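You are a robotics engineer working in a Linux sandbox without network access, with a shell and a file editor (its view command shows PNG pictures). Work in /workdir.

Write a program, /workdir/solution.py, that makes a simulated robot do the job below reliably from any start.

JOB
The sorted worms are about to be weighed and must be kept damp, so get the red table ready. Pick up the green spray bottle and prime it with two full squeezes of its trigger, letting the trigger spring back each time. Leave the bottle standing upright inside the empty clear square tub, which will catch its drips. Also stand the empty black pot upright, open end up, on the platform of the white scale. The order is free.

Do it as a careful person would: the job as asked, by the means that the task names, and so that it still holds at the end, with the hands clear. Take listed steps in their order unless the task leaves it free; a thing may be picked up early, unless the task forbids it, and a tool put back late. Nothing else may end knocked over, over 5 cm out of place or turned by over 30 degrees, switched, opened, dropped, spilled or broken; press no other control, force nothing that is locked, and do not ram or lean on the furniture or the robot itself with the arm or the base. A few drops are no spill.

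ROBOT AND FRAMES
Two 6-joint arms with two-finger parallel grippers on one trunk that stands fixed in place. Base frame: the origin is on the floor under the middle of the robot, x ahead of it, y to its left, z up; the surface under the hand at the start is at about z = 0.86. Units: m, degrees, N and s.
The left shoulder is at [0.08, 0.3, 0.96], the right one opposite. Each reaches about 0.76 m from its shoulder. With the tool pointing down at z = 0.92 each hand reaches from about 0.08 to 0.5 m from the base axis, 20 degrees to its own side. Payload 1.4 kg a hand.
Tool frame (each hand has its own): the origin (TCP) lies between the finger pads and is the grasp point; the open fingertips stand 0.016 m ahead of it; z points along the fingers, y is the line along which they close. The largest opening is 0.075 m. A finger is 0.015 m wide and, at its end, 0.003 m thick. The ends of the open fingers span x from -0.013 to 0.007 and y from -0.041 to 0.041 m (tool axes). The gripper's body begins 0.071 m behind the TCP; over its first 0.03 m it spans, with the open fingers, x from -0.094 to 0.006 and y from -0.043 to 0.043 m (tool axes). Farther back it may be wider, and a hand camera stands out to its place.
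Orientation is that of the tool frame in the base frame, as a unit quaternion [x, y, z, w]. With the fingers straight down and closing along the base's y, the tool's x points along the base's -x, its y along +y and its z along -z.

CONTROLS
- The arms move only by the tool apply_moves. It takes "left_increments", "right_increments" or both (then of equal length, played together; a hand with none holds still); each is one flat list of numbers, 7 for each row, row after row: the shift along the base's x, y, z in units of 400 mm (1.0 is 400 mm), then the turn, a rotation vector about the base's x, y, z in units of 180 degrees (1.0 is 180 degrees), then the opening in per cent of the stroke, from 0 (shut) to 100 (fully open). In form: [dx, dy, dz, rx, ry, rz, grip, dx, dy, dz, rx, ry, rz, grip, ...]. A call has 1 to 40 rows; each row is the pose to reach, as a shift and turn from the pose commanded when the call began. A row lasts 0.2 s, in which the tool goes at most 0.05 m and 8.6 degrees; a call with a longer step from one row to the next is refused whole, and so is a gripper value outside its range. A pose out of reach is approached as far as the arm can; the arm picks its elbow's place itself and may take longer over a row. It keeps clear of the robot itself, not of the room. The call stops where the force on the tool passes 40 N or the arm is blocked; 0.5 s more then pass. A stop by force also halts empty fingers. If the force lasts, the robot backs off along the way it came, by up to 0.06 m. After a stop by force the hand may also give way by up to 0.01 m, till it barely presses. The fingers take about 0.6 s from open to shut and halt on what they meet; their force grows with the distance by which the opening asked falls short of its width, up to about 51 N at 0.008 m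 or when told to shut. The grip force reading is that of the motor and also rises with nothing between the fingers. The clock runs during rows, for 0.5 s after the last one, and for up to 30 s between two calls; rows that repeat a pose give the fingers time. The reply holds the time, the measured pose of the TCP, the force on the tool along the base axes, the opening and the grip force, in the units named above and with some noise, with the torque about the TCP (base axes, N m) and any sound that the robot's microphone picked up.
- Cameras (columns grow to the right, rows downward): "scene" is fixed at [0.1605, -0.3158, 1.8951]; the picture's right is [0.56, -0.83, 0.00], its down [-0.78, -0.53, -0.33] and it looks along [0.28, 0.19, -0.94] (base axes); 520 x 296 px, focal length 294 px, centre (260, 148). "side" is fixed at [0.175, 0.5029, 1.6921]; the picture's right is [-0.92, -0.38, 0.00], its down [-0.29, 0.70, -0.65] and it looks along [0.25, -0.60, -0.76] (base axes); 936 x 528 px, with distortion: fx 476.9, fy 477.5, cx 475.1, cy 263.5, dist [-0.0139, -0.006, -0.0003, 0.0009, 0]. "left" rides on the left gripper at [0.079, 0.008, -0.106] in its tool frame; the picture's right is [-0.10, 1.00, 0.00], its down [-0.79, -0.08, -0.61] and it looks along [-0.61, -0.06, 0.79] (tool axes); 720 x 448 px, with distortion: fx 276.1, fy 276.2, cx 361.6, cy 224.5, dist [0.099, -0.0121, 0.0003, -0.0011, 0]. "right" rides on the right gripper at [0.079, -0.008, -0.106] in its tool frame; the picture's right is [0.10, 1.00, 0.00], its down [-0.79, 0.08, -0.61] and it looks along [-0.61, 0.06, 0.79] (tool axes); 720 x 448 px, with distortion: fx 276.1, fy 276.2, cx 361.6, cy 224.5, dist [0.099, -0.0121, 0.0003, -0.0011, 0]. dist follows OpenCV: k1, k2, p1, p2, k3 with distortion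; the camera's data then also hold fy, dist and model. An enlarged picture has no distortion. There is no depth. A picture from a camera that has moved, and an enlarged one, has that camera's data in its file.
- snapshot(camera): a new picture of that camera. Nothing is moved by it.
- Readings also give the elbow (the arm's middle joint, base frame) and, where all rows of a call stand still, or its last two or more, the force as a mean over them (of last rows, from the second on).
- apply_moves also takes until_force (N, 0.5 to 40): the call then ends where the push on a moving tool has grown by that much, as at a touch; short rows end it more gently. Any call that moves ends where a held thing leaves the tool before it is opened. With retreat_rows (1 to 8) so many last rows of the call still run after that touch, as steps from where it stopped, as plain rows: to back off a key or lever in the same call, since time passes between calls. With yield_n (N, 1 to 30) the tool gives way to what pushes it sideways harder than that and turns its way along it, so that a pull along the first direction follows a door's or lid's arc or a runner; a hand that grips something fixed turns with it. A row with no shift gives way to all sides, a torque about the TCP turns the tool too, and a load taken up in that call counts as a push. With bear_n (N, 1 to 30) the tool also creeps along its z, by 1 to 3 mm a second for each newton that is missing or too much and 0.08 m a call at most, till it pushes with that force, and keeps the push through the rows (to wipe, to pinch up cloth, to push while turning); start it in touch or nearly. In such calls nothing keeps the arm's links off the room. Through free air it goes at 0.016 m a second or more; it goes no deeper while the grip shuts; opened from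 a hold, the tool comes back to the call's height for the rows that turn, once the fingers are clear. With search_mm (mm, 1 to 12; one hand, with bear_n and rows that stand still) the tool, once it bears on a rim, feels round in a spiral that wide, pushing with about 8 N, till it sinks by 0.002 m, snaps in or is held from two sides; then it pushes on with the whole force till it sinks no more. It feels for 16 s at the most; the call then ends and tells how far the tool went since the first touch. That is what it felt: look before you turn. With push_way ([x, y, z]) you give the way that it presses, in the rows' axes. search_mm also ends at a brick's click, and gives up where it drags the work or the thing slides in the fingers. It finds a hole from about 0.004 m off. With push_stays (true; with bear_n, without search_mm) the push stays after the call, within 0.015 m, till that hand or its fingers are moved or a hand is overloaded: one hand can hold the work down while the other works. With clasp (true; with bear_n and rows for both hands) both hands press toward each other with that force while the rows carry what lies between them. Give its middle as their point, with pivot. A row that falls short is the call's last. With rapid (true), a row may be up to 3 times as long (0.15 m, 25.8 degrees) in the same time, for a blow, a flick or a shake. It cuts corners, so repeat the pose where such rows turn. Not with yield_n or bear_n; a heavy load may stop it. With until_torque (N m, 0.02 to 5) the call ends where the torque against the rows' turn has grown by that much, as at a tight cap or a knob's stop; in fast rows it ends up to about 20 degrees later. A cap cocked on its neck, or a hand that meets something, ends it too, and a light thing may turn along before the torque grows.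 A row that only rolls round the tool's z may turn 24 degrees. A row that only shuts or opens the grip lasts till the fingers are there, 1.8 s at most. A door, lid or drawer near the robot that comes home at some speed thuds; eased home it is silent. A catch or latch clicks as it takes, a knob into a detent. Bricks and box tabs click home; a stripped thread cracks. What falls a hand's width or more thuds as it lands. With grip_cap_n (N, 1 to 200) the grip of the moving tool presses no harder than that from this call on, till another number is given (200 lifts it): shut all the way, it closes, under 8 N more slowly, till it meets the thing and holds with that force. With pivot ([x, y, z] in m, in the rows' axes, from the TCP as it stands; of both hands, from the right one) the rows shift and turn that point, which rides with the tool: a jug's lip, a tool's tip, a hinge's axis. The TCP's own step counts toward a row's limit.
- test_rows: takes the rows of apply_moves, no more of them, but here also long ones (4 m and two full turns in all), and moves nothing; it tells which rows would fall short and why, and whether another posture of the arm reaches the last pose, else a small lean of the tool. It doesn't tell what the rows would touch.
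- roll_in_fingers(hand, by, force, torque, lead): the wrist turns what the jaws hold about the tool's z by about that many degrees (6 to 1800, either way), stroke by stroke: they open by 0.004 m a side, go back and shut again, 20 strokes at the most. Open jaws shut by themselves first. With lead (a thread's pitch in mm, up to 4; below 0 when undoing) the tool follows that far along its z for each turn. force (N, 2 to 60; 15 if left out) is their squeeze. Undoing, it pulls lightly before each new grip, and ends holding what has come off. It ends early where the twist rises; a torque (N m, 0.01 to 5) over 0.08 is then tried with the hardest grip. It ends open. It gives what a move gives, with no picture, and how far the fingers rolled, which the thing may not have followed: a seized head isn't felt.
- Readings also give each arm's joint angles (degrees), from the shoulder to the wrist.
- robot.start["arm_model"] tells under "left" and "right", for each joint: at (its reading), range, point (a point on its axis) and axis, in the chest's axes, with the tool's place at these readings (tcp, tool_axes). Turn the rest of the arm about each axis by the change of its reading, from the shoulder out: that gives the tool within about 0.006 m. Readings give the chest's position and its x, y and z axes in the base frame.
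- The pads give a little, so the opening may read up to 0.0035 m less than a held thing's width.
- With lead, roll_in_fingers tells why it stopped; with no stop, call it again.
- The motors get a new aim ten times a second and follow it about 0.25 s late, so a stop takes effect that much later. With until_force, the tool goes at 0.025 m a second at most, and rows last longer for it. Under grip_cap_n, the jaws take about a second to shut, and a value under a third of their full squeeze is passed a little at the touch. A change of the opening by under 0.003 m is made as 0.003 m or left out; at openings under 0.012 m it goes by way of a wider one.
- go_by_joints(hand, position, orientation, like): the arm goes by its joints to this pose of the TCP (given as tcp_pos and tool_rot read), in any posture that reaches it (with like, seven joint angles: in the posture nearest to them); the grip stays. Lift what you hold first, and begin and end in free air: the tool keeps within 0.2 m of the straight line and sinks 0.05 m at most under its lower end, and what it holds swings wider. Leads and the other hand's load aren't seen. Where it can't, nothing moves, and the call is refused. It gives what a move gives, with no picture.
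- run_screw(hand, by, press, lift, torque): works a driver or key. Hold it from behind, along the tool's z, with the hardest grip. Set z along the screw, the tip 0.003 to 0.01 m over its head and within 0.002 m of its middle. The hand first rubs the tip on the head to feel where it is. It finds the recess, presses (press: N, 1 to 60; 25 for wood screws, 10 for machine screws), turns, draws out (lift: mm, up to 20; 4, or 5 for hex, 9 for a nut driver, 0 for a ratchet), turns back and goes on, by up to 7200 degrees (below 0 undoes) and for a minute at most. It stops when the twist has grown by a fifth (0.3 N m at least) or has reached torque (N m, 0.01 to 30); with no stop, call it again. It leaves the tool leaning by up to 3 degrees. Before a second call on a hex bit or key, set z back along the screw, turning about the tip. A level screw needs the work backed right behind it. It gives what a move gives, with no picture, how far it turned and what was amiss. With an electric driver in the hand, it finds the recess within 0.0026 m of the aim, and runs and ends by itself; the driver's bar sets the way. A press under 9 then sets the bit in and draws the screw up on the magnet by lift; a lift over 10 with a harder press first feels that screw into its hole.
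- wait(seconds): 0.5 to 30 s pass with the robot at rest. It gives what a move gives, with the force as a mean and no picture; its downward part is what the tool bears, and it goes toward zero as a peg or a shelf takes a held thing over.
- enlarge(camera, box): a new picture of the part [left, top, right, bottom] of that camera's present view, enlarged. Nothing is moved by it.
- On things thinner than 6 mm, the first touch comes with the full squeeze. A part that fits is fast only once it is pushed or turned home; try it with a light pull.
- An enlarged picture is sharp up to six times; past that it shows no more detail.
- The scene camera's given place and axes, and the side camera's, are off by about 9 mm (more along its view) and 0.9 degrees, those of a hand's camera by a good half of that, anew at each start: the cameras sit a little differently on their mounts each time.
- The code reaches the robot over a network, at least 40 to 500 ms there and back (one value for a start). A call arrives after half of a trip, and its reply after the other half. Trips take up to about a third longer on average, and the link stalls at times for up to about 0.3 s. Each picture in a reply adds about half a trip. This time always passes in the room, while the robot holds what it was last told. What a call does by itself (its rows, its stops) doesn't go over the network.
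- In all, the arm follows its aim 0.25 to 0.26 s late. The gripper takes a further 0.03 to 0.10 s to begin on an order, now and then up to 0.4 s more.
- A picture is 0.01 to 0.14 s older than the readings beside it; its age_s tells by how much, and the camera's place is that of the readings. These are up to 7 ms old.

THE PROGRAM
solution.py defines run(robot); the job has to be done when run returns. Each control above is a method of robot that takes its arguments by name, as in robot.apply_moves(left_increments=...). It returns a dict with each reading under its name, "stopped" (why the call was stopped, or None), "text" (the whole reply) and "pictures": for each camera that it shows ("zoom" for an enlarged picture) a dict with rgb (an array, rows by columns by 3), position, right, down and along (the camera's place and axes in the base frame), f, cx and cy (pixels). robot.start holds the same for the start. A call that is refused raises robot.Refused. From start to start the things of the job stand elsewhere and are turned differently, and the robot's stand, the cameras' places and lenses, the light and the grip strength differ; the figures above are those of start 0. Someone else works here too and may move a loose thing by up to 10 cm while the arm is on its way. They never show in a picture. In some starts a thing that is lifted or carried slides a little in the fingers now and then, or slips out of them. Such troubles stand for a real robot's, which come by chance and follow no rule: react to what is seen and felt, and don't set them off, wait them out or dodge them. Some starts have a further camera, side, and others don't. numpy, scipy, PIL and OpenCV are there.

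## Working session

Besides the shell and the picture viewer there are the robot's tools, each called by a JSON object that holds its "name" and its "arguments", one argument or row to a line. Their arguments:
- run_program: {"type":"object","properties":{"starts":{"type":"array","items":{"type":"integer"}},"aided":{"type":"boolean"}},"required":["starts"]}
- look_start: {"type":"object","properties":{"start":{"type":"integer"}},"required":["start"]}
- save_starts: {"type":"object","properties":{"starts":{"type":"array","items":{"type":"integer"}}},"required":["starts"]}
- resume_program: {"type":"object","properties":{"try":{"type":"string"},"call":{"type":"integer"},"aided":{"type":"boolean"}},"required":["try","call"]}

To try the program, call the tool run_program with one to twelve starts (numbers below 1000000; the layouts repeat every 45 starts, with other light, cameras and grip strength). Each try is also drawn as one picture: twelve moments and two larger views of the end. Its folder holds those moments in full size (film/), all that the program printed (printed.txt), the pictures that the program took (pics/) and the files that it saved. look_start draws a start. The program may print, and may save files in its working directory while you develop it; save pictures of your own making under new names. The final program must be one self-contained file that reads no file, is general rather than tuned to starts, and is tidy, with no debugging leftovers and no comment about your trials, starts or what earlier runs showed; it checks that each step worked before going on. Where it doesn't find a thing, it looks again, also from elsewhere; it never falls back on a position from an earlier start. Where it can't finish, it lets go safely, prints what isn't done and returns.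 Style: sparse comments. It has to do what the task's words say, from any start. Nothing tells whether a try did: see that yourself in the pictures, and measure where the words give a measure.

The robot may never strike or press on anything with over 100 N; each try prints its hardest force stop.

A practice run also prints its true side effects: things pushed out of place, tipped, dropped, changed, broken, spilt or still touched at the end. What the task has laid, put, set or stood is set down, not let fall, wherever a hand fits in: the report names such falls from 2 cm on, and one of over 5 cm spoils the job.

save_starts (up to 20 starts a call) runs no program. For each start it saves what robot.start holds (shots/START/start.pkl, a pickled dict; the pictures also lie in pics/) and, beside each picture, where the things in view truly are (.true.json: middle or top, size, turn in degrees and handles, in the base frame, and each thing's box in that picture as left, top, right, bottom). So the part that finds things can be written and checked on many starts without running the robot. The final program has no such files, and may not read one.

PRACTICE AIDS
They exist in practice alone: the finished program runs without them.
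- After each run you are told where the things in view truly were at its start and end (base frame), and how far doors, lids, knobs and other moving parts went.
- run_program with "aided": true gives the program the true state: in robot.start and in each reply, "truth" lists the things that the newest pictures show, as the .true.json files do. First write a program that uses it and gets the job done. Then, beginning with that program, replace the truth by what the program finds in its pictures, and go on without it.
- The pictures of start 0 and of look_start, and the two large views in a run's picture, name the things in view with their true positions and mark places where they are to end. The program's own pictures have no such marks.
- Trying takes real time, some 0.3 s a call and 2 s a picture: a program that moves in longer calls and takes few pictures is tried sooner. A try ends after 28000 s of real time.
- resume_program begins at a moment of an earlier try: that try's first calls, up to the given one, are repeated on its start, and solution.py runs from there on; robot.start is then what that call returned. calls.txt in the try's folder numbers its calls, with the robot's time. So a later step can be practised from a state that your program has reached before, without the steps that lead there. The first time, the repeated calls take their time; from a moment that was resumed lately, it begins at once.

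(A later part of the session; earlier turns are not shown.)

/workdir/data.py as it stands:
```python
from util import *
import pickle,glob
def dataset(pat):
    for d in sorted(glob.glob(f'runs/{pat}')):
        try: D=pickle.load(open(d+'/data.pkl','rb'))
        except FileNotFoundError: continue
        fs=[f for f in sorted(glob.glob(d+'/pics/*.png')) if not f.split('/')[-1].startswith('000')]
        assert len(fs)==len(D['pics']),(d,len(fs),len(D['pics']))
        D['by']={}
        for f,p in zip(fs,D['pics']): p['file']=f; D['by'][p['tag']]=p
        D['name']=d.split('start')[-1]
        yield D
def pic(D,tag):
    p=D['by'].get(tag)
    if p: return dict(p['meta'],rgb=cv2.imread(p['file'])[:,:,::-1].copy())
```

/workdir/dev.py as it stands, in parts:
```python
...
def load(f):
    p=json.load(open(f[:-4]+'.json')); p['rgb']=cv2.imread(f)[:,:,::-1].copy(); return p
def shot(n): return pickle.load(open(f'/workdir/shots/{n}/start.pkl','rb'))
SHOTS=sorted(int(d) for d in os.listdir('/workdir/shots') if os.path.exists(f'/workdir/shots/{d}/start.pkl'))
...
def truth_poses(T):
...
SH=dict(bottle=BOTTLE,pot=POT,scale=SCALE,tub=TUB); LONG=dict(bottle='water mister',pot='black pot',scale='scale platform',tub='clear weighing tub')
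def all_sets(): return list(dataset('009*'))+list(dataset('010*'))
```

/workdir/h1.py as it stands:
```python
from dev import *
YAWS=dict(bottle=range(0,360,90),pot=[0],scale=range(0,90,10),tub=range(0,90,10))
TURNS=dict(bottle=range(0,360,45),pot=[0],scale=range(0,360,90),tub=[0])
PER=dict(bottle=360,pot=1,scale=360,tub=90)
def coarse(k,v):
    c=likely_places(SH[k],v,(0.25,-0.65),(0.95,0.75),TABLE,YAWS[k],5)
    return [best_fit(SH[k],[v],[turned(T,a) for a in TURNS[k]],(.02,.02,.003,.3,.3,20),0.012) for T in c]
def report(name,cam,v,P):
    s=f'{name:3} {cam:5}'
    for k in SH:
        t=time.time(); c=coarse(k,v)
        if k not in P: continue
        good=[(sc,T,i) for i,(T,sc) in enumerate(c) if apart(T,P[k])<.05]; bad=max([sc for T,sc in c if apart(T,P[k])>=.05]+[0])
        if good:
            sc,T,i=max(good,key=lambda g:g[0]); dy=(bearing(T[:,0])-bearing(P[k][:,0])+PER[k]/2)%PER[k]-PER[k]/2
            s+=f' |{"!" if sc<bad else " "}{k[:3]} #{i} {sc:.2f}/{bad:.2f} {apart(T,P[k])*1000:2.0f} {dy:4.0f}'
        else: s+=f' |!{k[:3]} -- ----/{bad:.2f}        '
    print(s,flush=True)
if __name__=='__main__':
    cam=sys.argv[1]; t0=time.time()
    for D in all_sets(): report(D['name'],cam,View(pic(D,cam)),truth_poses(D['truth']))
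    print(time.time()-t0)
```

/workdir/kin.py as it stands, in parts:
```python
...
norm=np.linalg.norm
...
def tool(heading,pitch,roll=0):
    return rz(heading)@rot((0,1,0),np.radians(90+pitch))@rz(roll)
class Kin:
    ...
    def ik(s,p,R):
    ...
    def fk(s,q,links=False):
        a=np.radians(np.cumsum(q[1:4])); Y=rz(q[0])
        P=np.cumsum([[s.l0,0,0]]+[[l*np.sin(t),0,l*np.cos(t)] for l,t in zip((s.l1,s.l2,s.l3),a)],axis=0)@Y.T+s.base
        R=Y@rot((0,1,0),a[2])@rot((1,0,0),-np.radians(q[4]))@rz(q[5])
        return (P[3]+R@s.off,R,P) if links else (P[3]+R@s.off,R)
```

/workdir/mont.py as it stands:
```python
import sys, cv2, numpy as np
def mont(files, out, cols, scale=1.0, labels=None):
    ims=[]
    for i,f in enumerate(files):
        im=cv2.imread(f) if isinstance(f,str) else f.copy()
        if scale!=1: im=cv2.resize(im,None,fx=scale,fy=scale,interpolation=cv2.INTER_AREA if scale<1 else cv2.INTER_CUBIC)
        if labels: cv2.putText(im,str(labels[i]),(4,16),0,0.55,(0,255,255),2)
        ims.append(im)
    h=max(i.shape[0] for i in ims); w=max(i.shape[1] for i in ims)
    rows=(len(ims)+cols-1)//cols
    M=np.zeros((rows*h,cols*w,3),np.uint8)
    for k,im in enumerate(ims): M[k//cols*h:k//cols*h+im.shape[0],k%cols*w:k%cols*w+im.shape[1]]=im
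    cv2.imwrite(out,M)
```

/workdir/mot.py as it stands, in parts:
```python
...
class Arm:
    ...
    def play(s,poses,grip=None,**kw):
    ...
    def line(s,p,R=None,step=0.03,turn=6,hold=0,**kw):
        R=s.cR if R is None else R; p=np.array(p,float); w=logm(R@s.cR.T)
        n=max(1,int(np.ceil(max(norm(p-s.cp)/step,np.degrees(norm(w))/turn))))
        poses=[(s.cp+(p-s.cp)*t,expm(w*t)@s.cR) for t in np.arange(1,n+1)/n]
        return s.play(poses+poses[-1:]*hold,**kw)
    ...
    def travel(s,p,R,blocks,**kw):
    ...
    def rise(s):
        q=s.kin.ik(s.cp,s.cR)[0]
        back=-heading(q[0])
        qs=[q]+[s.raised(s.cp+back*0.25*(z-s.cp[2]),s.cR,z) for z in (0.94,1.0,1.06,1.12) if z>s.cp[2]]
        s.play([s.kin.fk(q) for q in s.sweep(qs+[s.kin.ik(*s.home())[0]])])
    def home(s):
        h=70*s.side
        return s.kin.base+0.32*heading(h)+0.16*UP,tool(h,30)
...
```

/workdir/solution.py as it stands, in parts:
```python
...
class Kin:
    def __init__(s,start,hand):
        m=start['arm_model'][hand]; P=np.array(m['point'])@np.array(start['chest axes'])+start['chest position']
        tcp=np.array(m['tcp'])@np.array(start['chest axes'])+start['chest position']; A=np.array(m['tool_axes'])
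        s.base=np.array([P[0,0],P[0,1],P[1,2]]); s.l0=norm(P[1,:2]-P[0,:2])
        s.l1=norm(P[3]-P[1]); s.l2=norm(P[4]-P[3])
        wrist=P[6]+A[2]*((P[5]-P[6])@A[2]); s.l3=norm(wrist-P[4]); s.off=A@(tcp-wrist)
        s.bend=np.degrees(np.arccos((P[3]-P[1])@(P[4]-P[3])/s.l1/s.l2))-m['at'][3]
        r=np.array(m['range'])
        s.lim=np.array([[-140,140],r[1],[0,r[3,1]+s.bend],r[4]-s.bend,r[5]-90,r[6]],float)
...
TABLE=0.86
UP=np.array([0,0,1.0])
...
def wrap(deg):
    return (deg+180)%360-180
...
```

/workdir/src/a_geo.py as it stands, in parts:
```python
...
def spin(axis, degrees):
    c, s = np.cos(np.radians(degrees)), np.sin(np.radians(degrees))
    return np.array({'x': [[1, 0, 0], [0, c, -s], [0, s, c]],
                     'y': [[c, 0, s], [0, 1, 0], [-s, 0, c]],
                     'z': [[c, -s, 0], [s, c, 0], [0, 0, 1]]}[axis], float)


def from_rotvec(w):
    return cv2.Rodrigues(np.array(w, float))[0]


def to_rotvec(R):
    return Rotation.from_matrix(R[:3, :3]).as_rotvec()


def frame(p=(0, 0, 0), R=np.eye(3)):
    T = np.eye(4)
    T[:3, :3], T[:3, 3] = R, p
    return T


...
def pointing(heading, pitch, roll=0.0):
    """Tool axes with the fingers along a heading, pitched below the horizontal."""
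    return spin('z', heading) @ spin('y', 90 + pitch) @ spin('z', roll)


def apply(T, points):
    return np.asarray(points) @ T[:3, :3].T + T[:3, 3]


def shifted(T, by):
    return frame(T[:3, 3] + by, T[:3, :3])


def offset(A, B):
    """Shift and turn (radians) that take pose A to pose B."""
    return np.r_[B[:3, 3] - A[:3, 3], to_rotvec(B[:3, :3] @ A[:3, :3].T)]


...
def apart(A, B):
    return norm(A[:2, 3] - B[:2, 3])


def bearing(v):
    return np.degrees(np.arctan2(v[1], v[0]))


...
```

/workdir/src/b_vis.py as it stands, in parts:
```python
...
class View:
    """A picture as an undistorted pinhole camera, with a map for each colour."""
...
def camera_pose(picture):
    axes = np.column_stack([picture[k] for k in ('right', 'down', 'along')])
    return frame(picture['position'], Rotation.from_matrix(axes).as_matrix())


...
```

```bash
cd /workdir; cat > h2.py <<'E'
from h1 import *
cam=sys.argv[1]; R={}
for n in SHOTS:
    s=shot(n); tr=[]
    for c in('scene','side','left','right'): tr+=(lambda j:j if isinstance(j,list) else j.get('things',j))(json.load(open(f'shots/{n}/pics/000_{c}.true.json')))
    P=truth_poses(tr); v=View(s['pictures'][cam])
    R[n]=P,v.pose,{k:coarse(k,v) for k in SH}
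pickle.dump(R,open(f'view/h2_{cam}.pkl','wb'))
E
head -c 300 shots/1/pics/000_scene.true.json; export OMP_NUM_THREADS=1 OPENBLAS_NUM_THREADS=1; (python3 h2.py scene & python3 h2.py side; wait)
cat > h3.py <<'E'
from h1 import *
A={c:pickle.load(open(f'view/h2_{c}.pkl','rb')) for c in('scene','side')}
for n in SHOTS:
    s=f'{n:2}'
    for c in A:
        P,cp,C=A[c][n]; d=cp[:3,3]-[.55,0,.9]; s+=f' || d{norm(d):.1f} e{np.degrees(np.arcsin(d[2]/norm(d))):.0f}'
        for k in SH:
            if k not in P or not C[k]: s+=' ----------'; continue
            T,sc=max(C[k],key=lambda x:x[1]); e=apart(T,P[k])*1000; s+=f' {sc:.2f}:{e:<4.0f}{"!" if e>70 else " "}'
    print(s)
E
python3 h3.py
```

```text
{"time_s": 0.0, "things": [{"name": "water mister", "centre": [0.824, -0.174, 0.972], "size": [0.099, 0.052, 0.225], "yaw": -100.0, "tilt": 0, "foot_top_z": [0.86, 1.085], "box": [174, 104, 198, 138]}, {"name": "water mister trigger", "centre": [0.83, -0.143, 1.04], "handles": [[0.831, -0.137, 1.035 0 || d1.1 e63 0.73:19    0.70:17    0.93:18    0.87:20    || d1.0 e52 0.61:9     0.55:5     0.95:6     0.71:11   
 1 || d1.1 e74 0.58:17    0.63:13    0.95:12    0.78:21    || d1.4 e41 0.60:1     0.58:2     0.89:1     0.61:4    
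 2 || d1.1 e78 0.66:12    0.74:9     0.94:10    0.90:9     || d1.0 e59 0.82:8     0.39:11    0.95:10    0.83:5    
 3 || d1.0 e80 0.72:12    0.71:8     0.93:7     0.91:11    || d1.4 e46 0.80:9     0.74:6     0.96:7     0.67:6    
 4 || d1.3 e51 0.58:19    0.52:16    0.94:15    0.76:24    || d1.4 e48 0.60:8     0.53:11    0.88:9     0.80:6    
 6 || d1.0 e70 0.66:19    0.64:12    0.94:22    0.77:18    || d1.8 e48 0.67:24    0.69:30    0.92:29    0.87:22   
 7 || d1.0 e72 0.60:15    0.58:19    0.92:23    0.91:12    || d0.9 e50 0.52:14    0.48:9     0.89:7     0.70:15   
 8 || d1.4 e43 0.53:19    0.63:24    0.80:24    0.84:26    || d1.0 e46 0.53:9     0.50:12    0.79:8     0.93:15   
 9 || d1.1 e65 0.74:15    0.74:8     0.82:13    0.91:16    || d1.1 e37 0.67:11    0.57:9     0.95:10    0.90:17   
10 || d1.1 e73 0.73:12    0.55:13    0.91:9     0.93:9     || d1.3 e48 0.59:11    0.60:9     0.82:10    0.81:12   
11 || d1.1 e71 0.65:12    0.56:936 ! 0.97:14    0.89:12    || d1.0 e49 0.73:8     0.66:6     0.87:7     0.77:10   
12 || d0.9 e55 0.53:9     0.54:4     0.87:6     0.48:8     || d1.8 e44 0.72:7     0.71:5     0.79:5     0.93:5    
13 || d1.1 e70 0.67:28    0.65:28    0.96:30    0.91:33    || d1.4 e55 0.68:8     0.50:6     0.81:6     0.93:8    
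14 || d1.8 e46 0.66:59    0.67:62    0.71:68    0.73:54    || d1.7 e37 0.54:1     0.63:4     0.51:500 ! 0.65:2    
15 || d1.0 e66 0.66:24    0.56:19    0.93:19    0.76:19    || d1.4 e57 0.72:14    0.45:13    0.97:12    0.77:10   
16 || d1.1 e66 0.66:23    0.57:441 ! 0.85:13    0.73:14    || d1.3 e45 0.68:12    0.52:9     0.85:10    0.88:15   
17 || d1.1 e73 0.63:37    0.68:37    0.94:36    0.80:39    || d0.9 e43 0.64:8     0.49:17    0.90:14    0.82:9    
18 || d1.5 e67 0.69:17    0.73:8     0.95:11    0.86:18    || d1.1 e44 0.65:4     0.66:5     0.75:5     0.91:4    
20 || d1.1 e79 0.63:15    0.68:7     0.89:11    0.83:18    || d1.8 e49 0.57:22    0.56:14    0.80:18    0.39:21   
21 || d1.3 e43 0.43:19    0.67:14    0.93:18    0.60:17    || d0.9 e46 0.61:14    0.62:14    0.97:12    0.80:15   
22 || d1.0 e71 0.56:10    0.77:4     0.84:9     0.80:8     || d0.9 e46 0.74:5     0.73:11    0.92:7     0.61:8    
23 || d1.1 e82 0.61:13    0.68:8     0.93:12    0.91:15    || d1.1 e45 0.62:13    0.63:9     0.79:12    0.77:13   
24 || d1.1 e79 0.71:19    0.59:14    0.96:17    0.87:22    || d1.0 e44 0.60:2     0.43:2     0.83:1     0.79:2    
25 || d1.0 e75 0.58:18    0.73:5     0.89:15    0.90:19    || d1.0 e38 0.56:3     0.51:6     0.74:6     0.62:4    
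26 || d1.1 e73 0.63:10    0.63:13    0.97:10    0.84:11    || d1.4 e52 0.63:17    0.57:12    0.80:13    0.89:12   
27 || d1.3 e47 0.44:15    0.62:19    0.85:19    0.48:26    || d1.3 e47 0.59:3     0.57:9     0.88:3     0.63:4    
28 || d1.1 e74 0.63:19    0.70:12    0.95:15    0.92:16    || d1.3 e49 0.54:29    0.65:20    0.74:17    0.75:30   
29 || d1.0 e71 0.68:21    0.66:29    0.95:25    0.86:24    || d0.9 e47 0.68:5     0.57:6     0.94:6     0.85:6    
30 || d1.0 e75 0.60:21    0.63:23    0.96:27    0.84:27    || d1.3 e55 0.60:13    0.49:11    0.86:10    0.78:13   
31 || d1.4 e44 0.55:19    0.70:14    0.66:16    0.51:12    || d1.0 e39 0.58:10    0.59:9     0.88:8     0.69:11   
32 || d1.1 e81 0.43:19    0.71:28    0.94:21    0.76:26    || d1.4 e54 0.65:7     0.54:6     0.68:6     0.58:9    
33 || d1.1 e68 0.66:18    0.75:17    0.96:18    0.89:19    || d1.4 e36 0.55:17    0.69:9     0.92:8     0.60:20   
34 || d1.0 e70 0.64:28    0.62:18    0.95:28    0.71:23    || d1.3 e40 0.66:20    0.34:708 ! 0.87:13    0.78:13   
36 || d1.1 e68 0.66:37    0.71:40    0.92:36    0.79:37    || d1.5 e50 0.67:7     0.70:4     0.61:4     0.79:5    
37 || d1.0 e67 0.57:16    0.83:18    0.92:17    0.86:14    || d1.4 e37 0.53:9     0.65:4     0.63:4     0.68:7    
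38 || d1.1 e82 0.66:20    0.58:16    0.96:20    0.94:17    || d0.9 e54 0.68:4     0.33:6     0.89:5     0.81:8    
40 || d1.0 e79 0.61:16    0.62:22    0.97:17    0.89:11    || d1.0 e50 0.63:11    0.59:12    0.71:11    0.91:10   
41 || d1.0 e77 0.65:28    0.66:35    0.91:34    0.87:31    || d1.3 e51 0.51:12    0.59:15    0.84:12    0.73:12   
42 || d1.1 e78 0.71:11    0.69:9     0.96:9     0.83:13    || d1.0 e39 0.37:33    0.60:24    0.77:27    0.81:37   
43 || d1.1 e80 0.58:14    0.68:16    0.94:16    0.90:15    || d1.8 e41 0.63:21    0.72:12    0.89:17    0.86:19   
44 || d1.4 e71 0.61:9     0.59:11    0.95:10    0.92:9     || d1.1 e37 0.53:12    0.49:7     0.88:3     0.73:10   
45 || d1.1 e78 0.66:14    0.62:9     0.96:8     0.58:13    || d1.0 e53 0.57:15    0.51:10    0.93:12    0.56:16   
46 || d1.1 e79 0.56:7     0.74:3     0.94:8     0.81:10    || d1.4 e49 0.57:22    0.57:15    0.91:18    0.76:18   
47 || d1.1 e80 0.68:20    0.65:16    0.96:19    0.88:18    || d1.0 e59 0.82:13    0.37:376 ! 0.92:10    0.85:10   
48 || d1.0 e70 0.71:10    0.76:1     0.93:3     0.87:8     || d0.9 e53 0.65:8     0.53:7     0.93:6     0.92:6    
49 || d1.0 e78 0.58:10    0.60:18    0.92:17    0.68:11    || d1.3 e45 0.69:17    0.51:17    0.92:14    0.81:20   
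50 || d1.0 e72 0.55:15    0.78:18    0.93:21    0.93:18    || d1.2 e44 0.61:7     0.46:7     0.89:7     0.56:5    
51 || d1.0 e71 0.64:6     0.59:9     0.93:5     0.95:4     || d1.0 e47 0.69:5     0.51:7     0.95:2     0.80:5    
52 || d0.9 e54 0.55:21    0.55:18    0.90:16    0.67:22    || d1.3 e47 0.58:14    0.60:9     0.90:12    0.77:14   
53 || d1.4 e72 0.73:10    0.61:21    0.89:17    0.93:14    || d1.0 e48 0.61:5     0.42:8     0.76:9     0.90:9    
54 || d1.2 e64 0.66:23    0.77:12    0.85:15    0.87:19    || d1.1 e38 0.62:11    0.58:11    0.91:8     0.84:18   
55 || d1.1 e66 0.73:11    0.59:16    0.96:14    0.85:11    || d1.0 e36 0.59:8     0.54:4     0.59:492 ! 0.83:16   
56 || d1.1 e68 0.56:10    0.54:9     0.92:11    0.82:9     || d1.0 e50 0.68:7     0.67:5     0.92:5     0.79:8    
```

```bash
cd /workdir
cat > j1.py <<'E'
from dev import *
rows=[]
for D in all_sets():
    out={}
    for l in D['log']:
        c=l['cmd']
        if len(c)<4 or 'stop' in l['text'].lower(): continue
        d=c[-1]-c[-4]; e=l['q']-c[-1]
        for j in range(6):
            if abs(d[j])>3: rows.append((int(D['name']),j,np.sign(d[j]),e[j],abs(c[-1][j]-c[-2][j])))
rows=np.array(rows)
for j in range(6):
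    for s in(1,-1):
        r=rows[(rows[:,1]==j)&(rows[:,2]==s)]
        if len(r): print(j,s,len(r),np.percentile(r[:,3],[0,10,50,90,100]).round(2),np.corrcoef(r[:,3],r[:,4])[0,1].round(2))
print(D['log'][-1]['text'])
E
python3 j1.py; cat e2.py
```

```text
0 1 24 [-0.9  -0.51 -0.08  0.16  0.64] -0.14
0 -1 45 [-1.12 -0.09  0.25  0.51  0.89] -0.08
1 1 25 [-2.15 -1.72 -0.69 -0.32  0.05] -0.63
1 -1 42 [-0.52 -0.04  0.21  0.61  1.07] 0.13
2 1 63 [-1.56 -0.85 -0.44 -0.01  2.08] -0.11
2 -1 9 [0.46 0.81 2.3  2.72 3.05] 0.59
3 1 21 [-2.25 -1.48 -0.6  -0.19 -0.1 ] -0.62
3 -1 48 [-0.56  0.05  0.62  1.04  1.29] 0.2
4 1 9 [-0.7  -0.62 -0.52 -0.32 -0.06] -0.76
4 -1 13 [-0.31 -0.21  0.09  0.47  1.52] -0.14
5 1 4 [-0.48 -0.45 -0.37 -0.08  0.02] -0.64
5 -1 10 [-0.14  0.05  0.37  0.61  0.91] -0.15
time: 36.1
left_tcp_pos: [0.3535, 0.4448, 1.0536]
left_tool_rot: [-0.29, 0.877, 0.118, 0.365]
left_ft_force: [-4.5, 0.7, -2.2]
left_wrist_torque: [-0.07, -0.01, -0.11]
left_opening: 0.075
left_grasp_force: 0.0
left_joint angles: [-22.8, -17.2, 0.0, 111.2, 41.7, 99.5, 10.0]
left_elbow: [0.006, 0.2769, 1.2121]
right_tcp_pos: [0.173, -0.6042, 1.1225]
right_tool_rot: [0.492, 0.71, -0.287, 0.414]
right_ft_force: [2.2, -1.6, 2.4]
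right_wrist_torque: [-0.04, -0.02, 0.02]
right_opening: 0.075
right_grasp_force: 0.0
right_joint angles: [-69.7, -27.3, 0.0, 111.5, 35.3, 89.8, -0.1]
right_elbow: [0.0251, -0.205, 1.195]
left joints allow a turn about the tool's z of: [130.0, -110.0]
chest position: [-0.0001, -0.0, 0.96]
chest axes: [[1.0, 0.0, 0.0], [0.0, 1.0, 0.0], [0.0, 0.0, 1.0]]
def run(robot):
    np.set_printoptions(precision=1,suppress=True,linewidth=200)
    s=robot.start
    R=Arm(robot,'right')
    R.line([0.3,-0.25,0.92],tool(0,90),grip=0)
    for d in [0.006,0.012,0.02,0.03,0.045,0.06]:
        x=0.385-d*1.0
        t=np.array([x,-0.25,0.876-d])
        R.line([x-0.01,-0.25,R.cp[2]]); R.line(t)
        R.line(R.cp+[0,0,(t-R.p)[2]])
        print('depth',d)
        for k in range(16):
            R.line(R.cp+[0.005,0,0])
            lag=R.cp-R.p
            print(R.p*1000,lag*1000,R.force,np.degrees(logm(R.R@tool(0,90).T)))
            if lag[0]>0.02: break
        if d in (0.02,0.045): zoom(robot,'side',s['pictures']['side'],R.p,0.08)
        R.line(R.cp+[-0.04,0,0])
```

```bash
cd /workdir; cat > e4.py <<'E'
import pickle
def run(robot):
    R=Arm(robot,'right'); L=Arm(robot,'left'); out={}
    R.rise(); L.rise()
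    for A,p,Rm in((R,[.5,-.1,1.2],tool(45,10)),(L,[.55,.2,1.2],tool(-45,0))):
        A.travel(np.array(p),Rm,[]); q=A.kin.ik(A.cp,A.cR)[0]; rec=[(0,A.q-q)]
        for d in [0,0]+list(np.arange(1,11)*.25)+list(2.5-np.arange(1,21)*.25)+[-2.5,-2.5,0,0,2.5,2.5,0]:
            A.play([A.kin.fk(q+d)]); rec.append((d,A.q-q))
        out[A.hand]=rec
        A.travel(*A.home(),[])
    pickle.dump(out,open('hys.pkl','wb'))
E
cat kin.py mot.py e4.py > solution.py
```

```text
(no output)
```

{"name": "run_program", "arguments": {
  "starts": [0,1,2],
  "aided": true
}}

```text
start 0: the program crashed; ended at 47 s after 38 calls; force stops 0; side effects: none; picture: runs/011_start0/film.png
truly, at the start (base frame, m): water mister middle [0.727, -0.163, 0.972], turned -95.0 degrees; water mister trigger middle [0.73, -0.132, 1.04], turned to -0.0 degrees (shut 0.0, open 20.0); weigh tub top [0.421, -0.44, 0.864], turned -55.0 degrees; black pot middle [0.512, 0.267, 0.936], turned -154.0 degrees; scale platform top [0.487, 0.019, 0.889], turned -61.0 degrees; clear weighing tub middle [0.421, -0.44, 0.899], turned -55.0 degrees; tare key middle [0.446, -0.097, 0.882], slid to -0.0 (shut 0.0, open 0.002); scale power key middle [0.367, 0.044, 0.882], slid to -0.0 (shut 0.0, open 0.002); scale middle [0.466, 0.007, 0.875], turned -61.0 degrees
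truly, at the end (base frame, m): water mister middle [0.727, -0.163, 0.972], turned -95.0 degrees; water mister trigger middle [0.73, -0.132, 1.04], turned to -0.0 degrees (shut 0.0, open 20.0); weigh tub top [0.421, -0.44, 0.864], turned -55.0 degrees; black pot middle [0.512, 0.267, 0.936], turned -154.0 degrees; scale platform top [0.487, 0.019, 0.889], turned -61.0 degrees; tare key middle [0.446, -0.097, 0.882], slid to -0.0 (shut 0.0, open 0.002); small lamp middle [0.688, -0.352, 1.449], turned to 0.0 degrees (shut -30.0, open 30.0); scale middle [0.466, 0.007, 0.875], turned -61.0 degrees; small lamp knob middle [0.654, -0.334, 1.532], turned to 90.0 degrees (shut 0.0, open 90.0); big lamp cord middle [0.864, -0.261, 1.347]; scale power key middle [0.367, 0.044, 0.882], slid to -0.0 (shut 0.0, open 0.002)
truly, parts that move: water mister trigger turns from 0 (shut) to 20 (open) degrees: -0 at the start, -0 to -0 on the way, -0 at the end; tare key slides from 0 (shut) to 2 (open) mm: -0 at the start, -0 to -0 on the way, -0 at the end; scale power key slides from 0 (shut) to 2 (open) mm: -0 at the start, -0 to -0 on the way, -0 at the end; small lamp turns from -30 (shut) to 30 (open) degrees: 0 at the start, 0 to 0 on the way, 0 at the end; small lamp knob turns from 0 (shut) to 90 (open) degrees: 90 at the start, 90 to 90 on the way, 90 at the end
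Traceback (most recent call last):
  File "solution.py", line 140, in run
    A.play([A.kin.fk(q+d)]); rec.append((d,A.q-q))
    ~~~~~~^^^^^^^^^^^^^^^^^
  File "solution.py", line 78, in play
    o=s.robot.apply_moves(**{s.hand+'_increments':[float(v) for v in rows]},**kw)
Refused: row 1 steps farther than a row can; nothing moved

start 1: the program crashed; ended at 53 s after 38 calls; force stops 0; side effects: none; picture: runs/011_start1/film.png
truly, at the start (base frame, m): water mister middle [0.824, -0.174, 0.972], turned -100.0 degrees; water mister trigger middle [0.83, -0.143, 1.04], turned to -0.0 degrees (shut 0.0, open 20.0); weigh tub top [0.535, -0.436, 0.864], turned 11.0 degrees; black pot middle [0.481, 0.341, 0.936], turned -45.0 degrees; scale platform top [0.713, 0.089, 0.889], turned 105.0 degrees; clear weighing tub middle [0.535, -0.436, 0.899], turned 11.0 degrees
truly, at the end (base frame, m): water mister middle [0.824, -0.174, 0.972], turned -100.0 degrees; water mister trigger middle [0.83, -0.143, 1.04], turned to -0.0 degrees (shut 0.0, open 20.0); weigh tub top [0.535, -0.436, 0.864], turned 11.0 degrees; black pot middle [0.481, 0.341, 0.936], turned -45.0 degrees; scale platform top [0.713, 0.089, 0.889], turned 105.0 degrees; small lamp middle [0.788, -0.352, 1.449], turned to 0.0 degrees (shut -30.0, open 30.0); small lamp knob middle [0.754, -0.334, 1.532], turned to 90.0 degrees (shut 0.0, open 90.0)
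truly, parts that move: water mister trigger turns from 0 (shut) to 20 (open) degrees: -0 at the start, -0 to -0 on the way, -0 at the end; scale power key slides from 0 (shut) to 2 (open) mm: -0 at the start, -0 to -0 on the way, -0 at the end; small lamp turns from -30 (shut) to 30 (open) degrees: 0 at the start, 0 to 0 on the way, 0 at the end; small lamp knob turns from 0 (shut) to 90 (open) degrees: 90 at the start, 90 to 90 on the way, 90 at the end
Traceback (most recent call last):
  File "solution.py", line 140, in run
    A.play([A.kin.fk(q+d)]); rec.append((d,A.q-q))
    ~~~~~~^^^^^^^^^^^^^^^^^
  File "solution.py", line 78, in play
    o=s.robot.apply_moves(**{s.hand+'_increments':[float(v) for v in rows]},**kw)
Refused: row 1 steps farther than a row can; nothing moved

start 2: the program crashed; ended at 47 s after 38 calls; force stops 0; side effects: none; picture: runs/011_start2/film.png
truly, at the start (base frame, m): water mister middle [0.821, -0.161, 0.972], turned -67.0 degrees; water mister trigger middle [0.809, -0.133, 1.04], turned to -0.0 degrees (shut 0.0, open 20.0); weigh tub top [0.522, -0.243, 0.864], turned 109.0 degrees; black pot middle [0.439, 0.328, 0.936], turned -95.0 degrees; scale platform top [0.587, 0.07, 0.889], turned 22.0 degrees; scale middle [0.596, 0.047, 0.875], turned 22.0 degrees; clear weighing tub middle [0.522, -0.243, 0.899], turned 109.0 degrees; scale power key middle [0.547, -0.047, 0.882], slid to -0.0 (shut 0.0, open 0.002); tare key middle [0.697, 0.015, 0.882], slid to -0.0 (shut 0.0, open 0.002)
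truly, at the end (base frame, m): water mister middle [0.821, -0.161, 0.972], turned -67.0 degrees; water mister trigger middle [0.809, -0.133, 1.04], turned to -0.0 degrees (shut 0.0, open 20.0); weigh tub top [0.522, -0.243, 0.864], turned 109.0 degrees; black pot middle [0.439, 0.328, 0.936], turned -95.0 degrees; scale platform top [0.587, 0.07, 0.889], turned 22.0 degrees; scale power key middle [0.547, -0.047, 0.882], slid to -0.0 (shut 0.0, open 0.002); clear weighing tub middle [0.522, -0.243, 0.899], turned 109.0 degrees; scale middle [0.596, 0.047, 0.875], turned 22.0 degrees; small lamp middle [0.788, -0.352, 1.449], turned to 0.0 degrees (shut -30.0, open 30.0); tare key middle [0.697, 0.015, 0.882], slid to -0.0 (shut 0.0, open 0.002); small lamp knob middle [0.754, -0.334, 1.532], turned to 90.0 degrees (shut 0.0, open 90.0)
truly, parts that move: water mister trigger turns from 0 (shut) to 20 (open) degrees: -0 at the start, -0 to -0 on the way, -0 at the end; scale power key slides from 0 (shut) to 2 (open) mm: -0 at the start, -0 to -0 on the way, -0 at the end; tare key slides from 0 (shut) to 2 (open) mm: -0 at the start, -0 to -0 on the way, -0 at the end; small lamp turns from -30 (shut) to 30 (open) degrees: 0 at the start, 0 to 0 on the way, 0 at the end; small lamp knob turns from 0 (shut) to 90 (open) degrees: 90 at the start, 90 to 90 on the way, 90 at the end
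Traceback (most recent call last):
  File "solution.py", line 140, in run
    A.play([A.kin.fk(q+d)]); rec.append((d,A.q-q))
    ~~~~~~^^^^^^^^^^^^^^^^^
  File "solution.py", line 78, in play
    o=s.robot.apply_moves(**{s.hand+'_increments':[float(v) for v in rows]},**kw)
Refused: row 1 steps farther than a row can; nothing moved
```

```bash
cd /workdir; cat > src/d_arm.py <<'E'

# ---------------------------------------------------------------- the arms

class Setback(Exception):
    """A step did not work out and has to be planned anew."""


# Spheres (x, y, z, radius) in the tool frame: wrist motor, camera and its rod, rail, open fingers.
HAND_BALLS = np.array(
    [[-0.044, 0, -0.125, 0.04], [0.079, 0, -0.115, 0.022], [0.04, 0, -0.115, 0.012], [0.01, 0, -0.115, 0.012]]
    + [[x, y, -0.083, 0.03] for x in (-0.018, -0.07) for y in (-0.035, 0.035)]
    + [[x, side * 0.037, z, r] for side in (-1, 1)
       for x, z, r in ((-0.003, 0.005, 0.012), (-0.012, -0.018, 0.021), (-0.022, -0.045, 0.03))])


def clearance(balls, blocks):
    """The least gap between spheres and upright blocks (pose, half x, half y, rounding, height)."""
    gaps = [1.0]
    for T, half_x, half_y, rounding, height in blocks:
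        local = apply(inv(T), balls[:, :3])
        flat = norm(np.maximum(np.abs(local[:, :2]) - [half_x, half_y], 0), axis=1) - rounding
        above = local[:, 2] - height
        outside = np.hypot(np.maximum(flat, 0), np.maximum(above, 0)) + np.minimum(np.maximum(flat, above), 0)
        gaps.append((outside - balls[:, 3]).min())
    return min(gaps)


def spacing(a, b):
    return (norm(a[:, None, :3] - b[:, :3], axis=2) - a[:, None, 3] - b[:, 3]).min()


def heading_of(T):
    return bearing(T[:, 1]) - 90


def backed(T, distance):
    """The pose drawn back level, against its heading."""
    return shifted(T, -distance * spin('z', heading_of(T))[:, 0])


class Arm:
    """One arm: its kinematics, its moves and its camera."""

    def __init__(self, robot, hand):
        self.robot, self.hand, self.side = robot, hand, 1 if hand == 'left' else -1
        start = robot.start
        model, chest = start['arm_model'][hand], frame(start['chest position'], np.array(start['chest axes']).T)
        points, tcp, axes = apply(chest, model['point']), apply(chest, model['tcp']), np.array(model['tool_axes'])
        wrist = points[6] + axes[2] * ((points[5] - points[6]) @ axes[2])
        upper, fore = points[3] - points[1], points[4] - points[3]
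        self.base = np.r_[points[0, :2], points[1, 2]]
        self.shoulder = norm(points[1, :2] - points[0, :2])
        self.links = np.array([norm(upper), norm(fore), norm(wrist - points[4])])
        self.tool = axes @ (tcp - wrist)
        bend = np.degrees(np.arccos(upper @ fore / norm(upper) / norm(fore))) - model['at'][3]
        spans = np.array(model['range'])
        self.limits = np.array([[-140, 140], spans[1], [0, spans[3, 1] + bend], spans[4] - bend, spans[5] - 90, spans[6]])
        self.read(start)
        self.aim = self.goal = self.pose
        self.grip, self.load = 100, np.zeros((0, 4))
        self.mount = inv(self.pose) @ camera_pose(start['pictures'][hand])

    def read(self, reply):
        self.pose = frame(reply[self.hand + '_tcp_pos'], Rotation.from_quat(reply[self.hand + '_tool_rot']).as_matrix())
        self.opening, self.force = reply[self.hand + '_opening'], np.array(reply[self.hand + '_ft_force'])

    def joints(self, T):
        """The joint angles for a pose, and the room left to the nearest limit (degrees, or mm of reach)."""
        upper, fore, last = self.links
        wrist = apply(T, -self.tool) - self.base
        swing = bearing(wrist)
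        along = spin('z', -swing) @ T[:3, 2]
        yaw, lean = np.arcsin(np.clip(along[1], -1, 1)), np.arctan2(along[0], along[2])
        lean += 2 * np.pi * (lean < -1)
        out, up = norm(wrist[:2]) - self.shoulder - last * np.sin(lean), wrist[2] - last * np.cos(lean)
        stretch = np.hypot(out, up)
        elbow = np.arccos(np.clip((stretch ** 2 - upper ** 2 - fore ** 2) / (2 * upper * fore), -1, 1))
        lift = np.arctan2(out, up) - np.arctan2(fore * np.sin(elbow), upper + fore * np.cos(elbow))
        q = np.r_[swing, np.degrees([lift, elbow, lean - lift - elbow, yaw]), 0]
        q[5] = bearing((spin('z', swing) @ spin('y', np.degrees(lean)) @ spin('x', -q[4])).T @ T[:3, 0])
        room = np.minimum(q - self.limits[:, 0], self.limits[:, 1] - q)
        room[2] = min((upper + fore - stretch) * 1000, self.limits[2, 1] - q[2])
        return q, room.min()

    def skeleton(self, q):
        """Shoulder, elbow and the two wrist joints."""
        leans = np.radians(np.cumsum(q[1:4]))
        steps = np.column_stack([np.sin(leans), np.zeros(3), np.cos(leans)]) * self.links[:, None]
        return np.cumsum(np.vstack([[self.shoulder, 0, 0], steps]), axis=0) @ spin('z', q[0]).T + self.base

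    def pose_at(self, q):
        R = spin('z', q[0]) @ spin('y', q[1:4].sum()) @ spin('x', -q[4]) @ spin('z', q[5])
        return frame(self.skeleton(q)[3] + R @ self.tool, R)

    def balls(self, T):
        q = self.joints(T)[0]
        bones = self.skeleton(q)
        links = [bones[i] + (bones[i + 1] - bones[i]) * t
                 for i, shares in enumerate(((0.2, 0.45, 0.7), (0, 0.25, 0.5, 0.75), (0, 1))) for t in shares]
        motor = bones[3] + 0.06 * spin('z', q[0]) @ spin('y', q[1:4].sum() - 90) @ UP
        return np.vstack([np.column_stack([links + [motor], np.full(10, 0.045)]), placed(T, HAND_BALLS)])

    def gap(self, T, blocks):
        """The least gap of arm and load to the blocks, the table and the lamps overhead."""
        balls = self.balls(T)
        overhead = np.hypot(np.maximum(0.55 - balls[:, 0], 0), np.maximum(1.36 - balls[:, 2], 0)) - balls[:, 3]
        return min((balls[:, 2] - balls[:, 3]).min() - TABLE, overhead.min(),
                   clearance(np.vstack([balls, placed(T, self.load)]), blocks))

    def play(self, poses, **options):
        for first in range(0, len(poses), 40):
            part = poses[first:first + 40]
            rows = [[*(offset(self.aim, T) / np.repeat([0.4, np.pi], 3)), self.grip] for T in part]
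            reply = self.robot.apply_moves(**{self.hand + '_increments': np.ravel(rows).tolist()}, **options)
            self.read(reply)
            LOG(self, part, reply)
            if reply['stopped']:
                self.aim = self.goal = min([self.aim] + part, key=lambda T: norm(offset(T, self.pose) * np.repeat([1, 0.1], 3)))
                raise Setback(f"the {self.hand} arm stopped: {reply['stopped']}")
            self.aim = part[-1]

    def arc(self, A, B, step):
        """Poses from A to B that swing about the arm's base and turn about the vertical."""
        ends = []
        for T in (A, B):
            v = T[:3, 3] - self.base
            ends.append(np.array([norm(v[:2]), bearing(v), v[2], bearing(v) + wrap(heading_of(T) - bearing(v))]))
        rest = spin('z', -ends[0][3]) @ A[:3, :3]
        change = to_rotvec(spin('z', -ends[1][3]) @ B[:3, :3] @ rest.T)
        dr, db, dz, dh = ends[1] - ends[0]
        length = norm([dr, np.radians(db) * max(ends[0][0], ends[1][0]), dz])
        count = int(max(length, 0.28 * np.hypot(np.radians(dh), norm(change))) / step) + 1
        poses = []
        for t in np.arange(1, count + 1) / count:
            radius, swing, height, heading = ends[0] + (ends[1] - ends[0]) * t
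            poses.append(frame(self.base + spin('z', swing) @ [radius, 0, height], spin('z', heading) @ from_rotvec(change * t) @ rest))
        return poses


def placed(T, balls):
    return np.column_stack([apply(T, balls[:, :3]), balls[:, 3]])

E
cat > build.py <<'E'
import sys,glob,re
files=sorted(glob.glob('src/[a-y]_*.py'))
src=''.join(open(f).read() for f in files)
if sys.argv[1:]==['final']:
    src='\n'.join(l for l in src.split('\n') if not re.match(r'\s*(LOG|DBG|SHOW)\(',l))
else:
    src+=open('src/z_debug.py').read()+''.join(open(f).read() for f in sys.argv[1:])
open('solution.py','w').write(src.rstrip()+'\n')
E
cat > src/z_debug.py <<'E'
np.set_printoptions(precision=1,suppress=True,linewidth=200)
def LOG(*a): pass
E
cat > e4.py <<'E'
import pickle
def run(robot):
    out={}
    for h,p,Rm in(('right',[.5,-.1,1.2],pointing(45,10)),('left',[.55,.2,1.2],pointing(-45,0))):
        A=Arm(robot,h); T=frame(p,Rm); V=frame([A.aim[0,3]-.03,A.aim[1,3],1.0],pointing(0,70)); W=frame([.45,A.aim[1,3],1.15],pointing(0,30))
        A.play(A.arc(A.aim,V,.03)+A.arc(V,W,.03)+A.arc(W,T,.03)); q=A.joints(T)[0]; rec=[(0,A.joints(A.pose)[0]-q)]
        for d in [0,0]+list(np.arange(1,11)*.25)+list(2.5-np.arange(1,21)*.25)+[-2.5,-2.5,-1.25,0,0,1.25,2.5,2.5,1.25,0]:
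            A.play([A.pose_at(q+d)]); rec.append((d,A.joints(A.pose)[0]-q))
        out[h]=rec
    pickle.dump(out,open('hys.pkl','wb'))
E
python3 build.py e4.py
```

```text
(no output)
```

{"name": "run_program", "arguments": {
  "starts": [0,1],
  "aided": true
}}

```text
start 0: the program ran to its end; ended at 88 s after 86 calls; force stops 0; side effects: none; picture: runs/012_start0/film.png
truly, at the start (base frame, m): water mister middle [0.727, -0.163, 0.972], turned -95.0 degrees; water mister trigger middle [0.73, -0.132, 1.04], turned to -0.0 degrees (shut 0.0, open 20.0); weigh tub top [0.421, -0.44, 0.864], turned -55.0 degrees; black pot middle [0.512, 0.267, 0.936], turned -154.0 degrees; scale platform top [0.487, 0.019, 0.889], turned -61.0 degrees; clear weighing tub middle [0.421, -0.44, 0.899], turned -55.0 degrees; tare key middle [0.446, -0.097, 0.882], slid to -0.0 (shut 0.0, open 0.002); scale power key middle [0.367, 0.044, 0.882], slid to -0.0 (shut 0.0, open 0.002); scale middle [0.466, 0.007, 0.875], turned -61.0 degrees
truly, at the end (base frame, m): water mister middle [0.727, -0.163, 0.972], turned -95.0 degrees; water mister trigger middle [0.73, -0.132, 1.04], turned to -0.0 degrees (shut 0.0, open 20.0); weigh tub top [0.421, -0.44, 0.864], turned -55.0 degrees; black pot middle [0.512, 0.267, 0.936], turned -154.0 degrees; scale platform top [0.487, 0.019, 0.889], turned -61.0 degrees; tare key middle [0.446, -0.097, 0.882], slid to -0.0 (shut 0.0, open 0.002); scale middle [0.466, 0.007, 0.875], turned -61.0 degrees; scale power key middle [0.367, 0.044, 0.882], slid to -0.0 (shut 0.0, open 0.002); small lamp lead middle [0.843, 0.427, 1.16]; small lamp middle [0.688, -0.352, 1.449], turned to 0.0 degrees (shut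 -30.0, open 30.0); small lamp plug middle [0.85, 0.446, 1.017], turned 0.0 degrees; big lamp cord middle [0.864, -0.261, 1.347]; small lamp knob middle [0.654, -0.334, 1.532], turned to 90.0 degrees (shut 0.0, open 90.0)
truly, parts that move: water mister trigger turns from 0 (shut) to 20 (open) degrees: -0 at the start, -0 to -0 on the way, -0 at the end; tare key slides from 0 (shut) to 2 (open) mm: -0 at the start, -0 to -0 on the way, -0 at the end; scale power key slides from 0 (shut) to 2 (open) mm: -0 at the start, -0 to -0 on the way, -0 at the end; small lamp turns from -30 (shut) to 30 (open) degrees: 0 at the start, 0 to 0 on the way, 0 at the end; small lamp knob turns from 0 (shut) to 90 (open) degrees: 90 at the start, 90 to 90 on the way, 90 at the end

start 1: the program ran to its end; ended at 100 s after 86 calls; force stops 0; side effects: none; picture: runs/012_start1/film.png
truly, at the start (base frame, m): water mister middle [0.824, -0.174, 0.972], turned -100.0 degrees; water mister trigger middle [0.83, -0.143, 1.04], turned to -0.0 degrees (shut 0.0, open 20.0); weigh tub top [0.535, -0.436, 0.864], turned 11.0 degrees; black pot middle [0.481, 0.341, 0.936], turned -45.0 degrees; scale platform top [0.713, 0.089, 0.889], turned 105.0 degrees; clear weighing tub middle [0.535, -0.436, 0.899], turned 11.0 degrees
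truly, at the end (base frame, m): water mister middle [0.824, -0.174, 0.972], turned -100.0 degrees; water mister trigger middle [0.83, -0.143, 1.04], turned to -0.0 degrees (shut 0.0, open 20.0); weigh tub top [0.535, -0.436, 0.864], turned 11.0 degrees; black pot middle [0.481, 0.341, 0.936], turned -45.0 degrees; scale platform top [0.713, 0.089, 0.889], turned 105.0 degrees; scale middle [0.736, 0.095, 0.875], turned 105.0 degrees; tare key middle [0.782, 0.19, 0.882], slid to -0.0 (shut 0.0, open 0.002); clear weighing tub middle [0.535, -0.436, 0.899], turned 11.0 degrees
truly, parts that move: water mister trigger turns from 0 (shut) to 20 (open) degrees: -0 at the start, -0 to -0 on the way, -0 at the end; scale power key slides from 0 (shut) to 2 (open) mm: -0 at the start, -0 to -0 on the way, -0 at the end; small lamp turns from -30 (shut) to 30 (open) degrees: 0 at the start, 0 to 0 on the way, 0 at the end; tare key slides from 0 (shut) to 2 (open) mm: -0 at the start, -0 to -0 on the way, -0 at the end
```

```bash
cd /workdir; python3 - <<'E'
import pickle,glob,numpy as np,cv2
from mont import mont
ims=[]
for f in sorted(glob.glob('runs/012*/hys.pkl')):
    o=pickle.load(open(f,'rb'))
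    for h in o:
        d=np.array([r[0] for r in o[h]]); q=np.array([r[1] for r in o[h]])
        for j in range(6):
            im=np.full((260,260,3),255,np.uint8); P=lambda a,b:(int(130+a*40),int(130-b*40))
            cv2.line(im,P(-3,-3),P(3,3),(200,200,200)); cv2.rectangle(im,(0,0),(259,259),(0,0,0))
            for i in range(len(d)-1):
                c=(255,0,0) if i<33 else (0,0,255); cv2.line(im,P(d[i],q[i,j]),P(d[i+1],q[i+1,j]),c); cv2.circle(im,P(d[i],q[i,j]),2,c,-1)
            ims.append(im)
mont(ims,'view/a.png',6)
E
```

```text
(no output)
```

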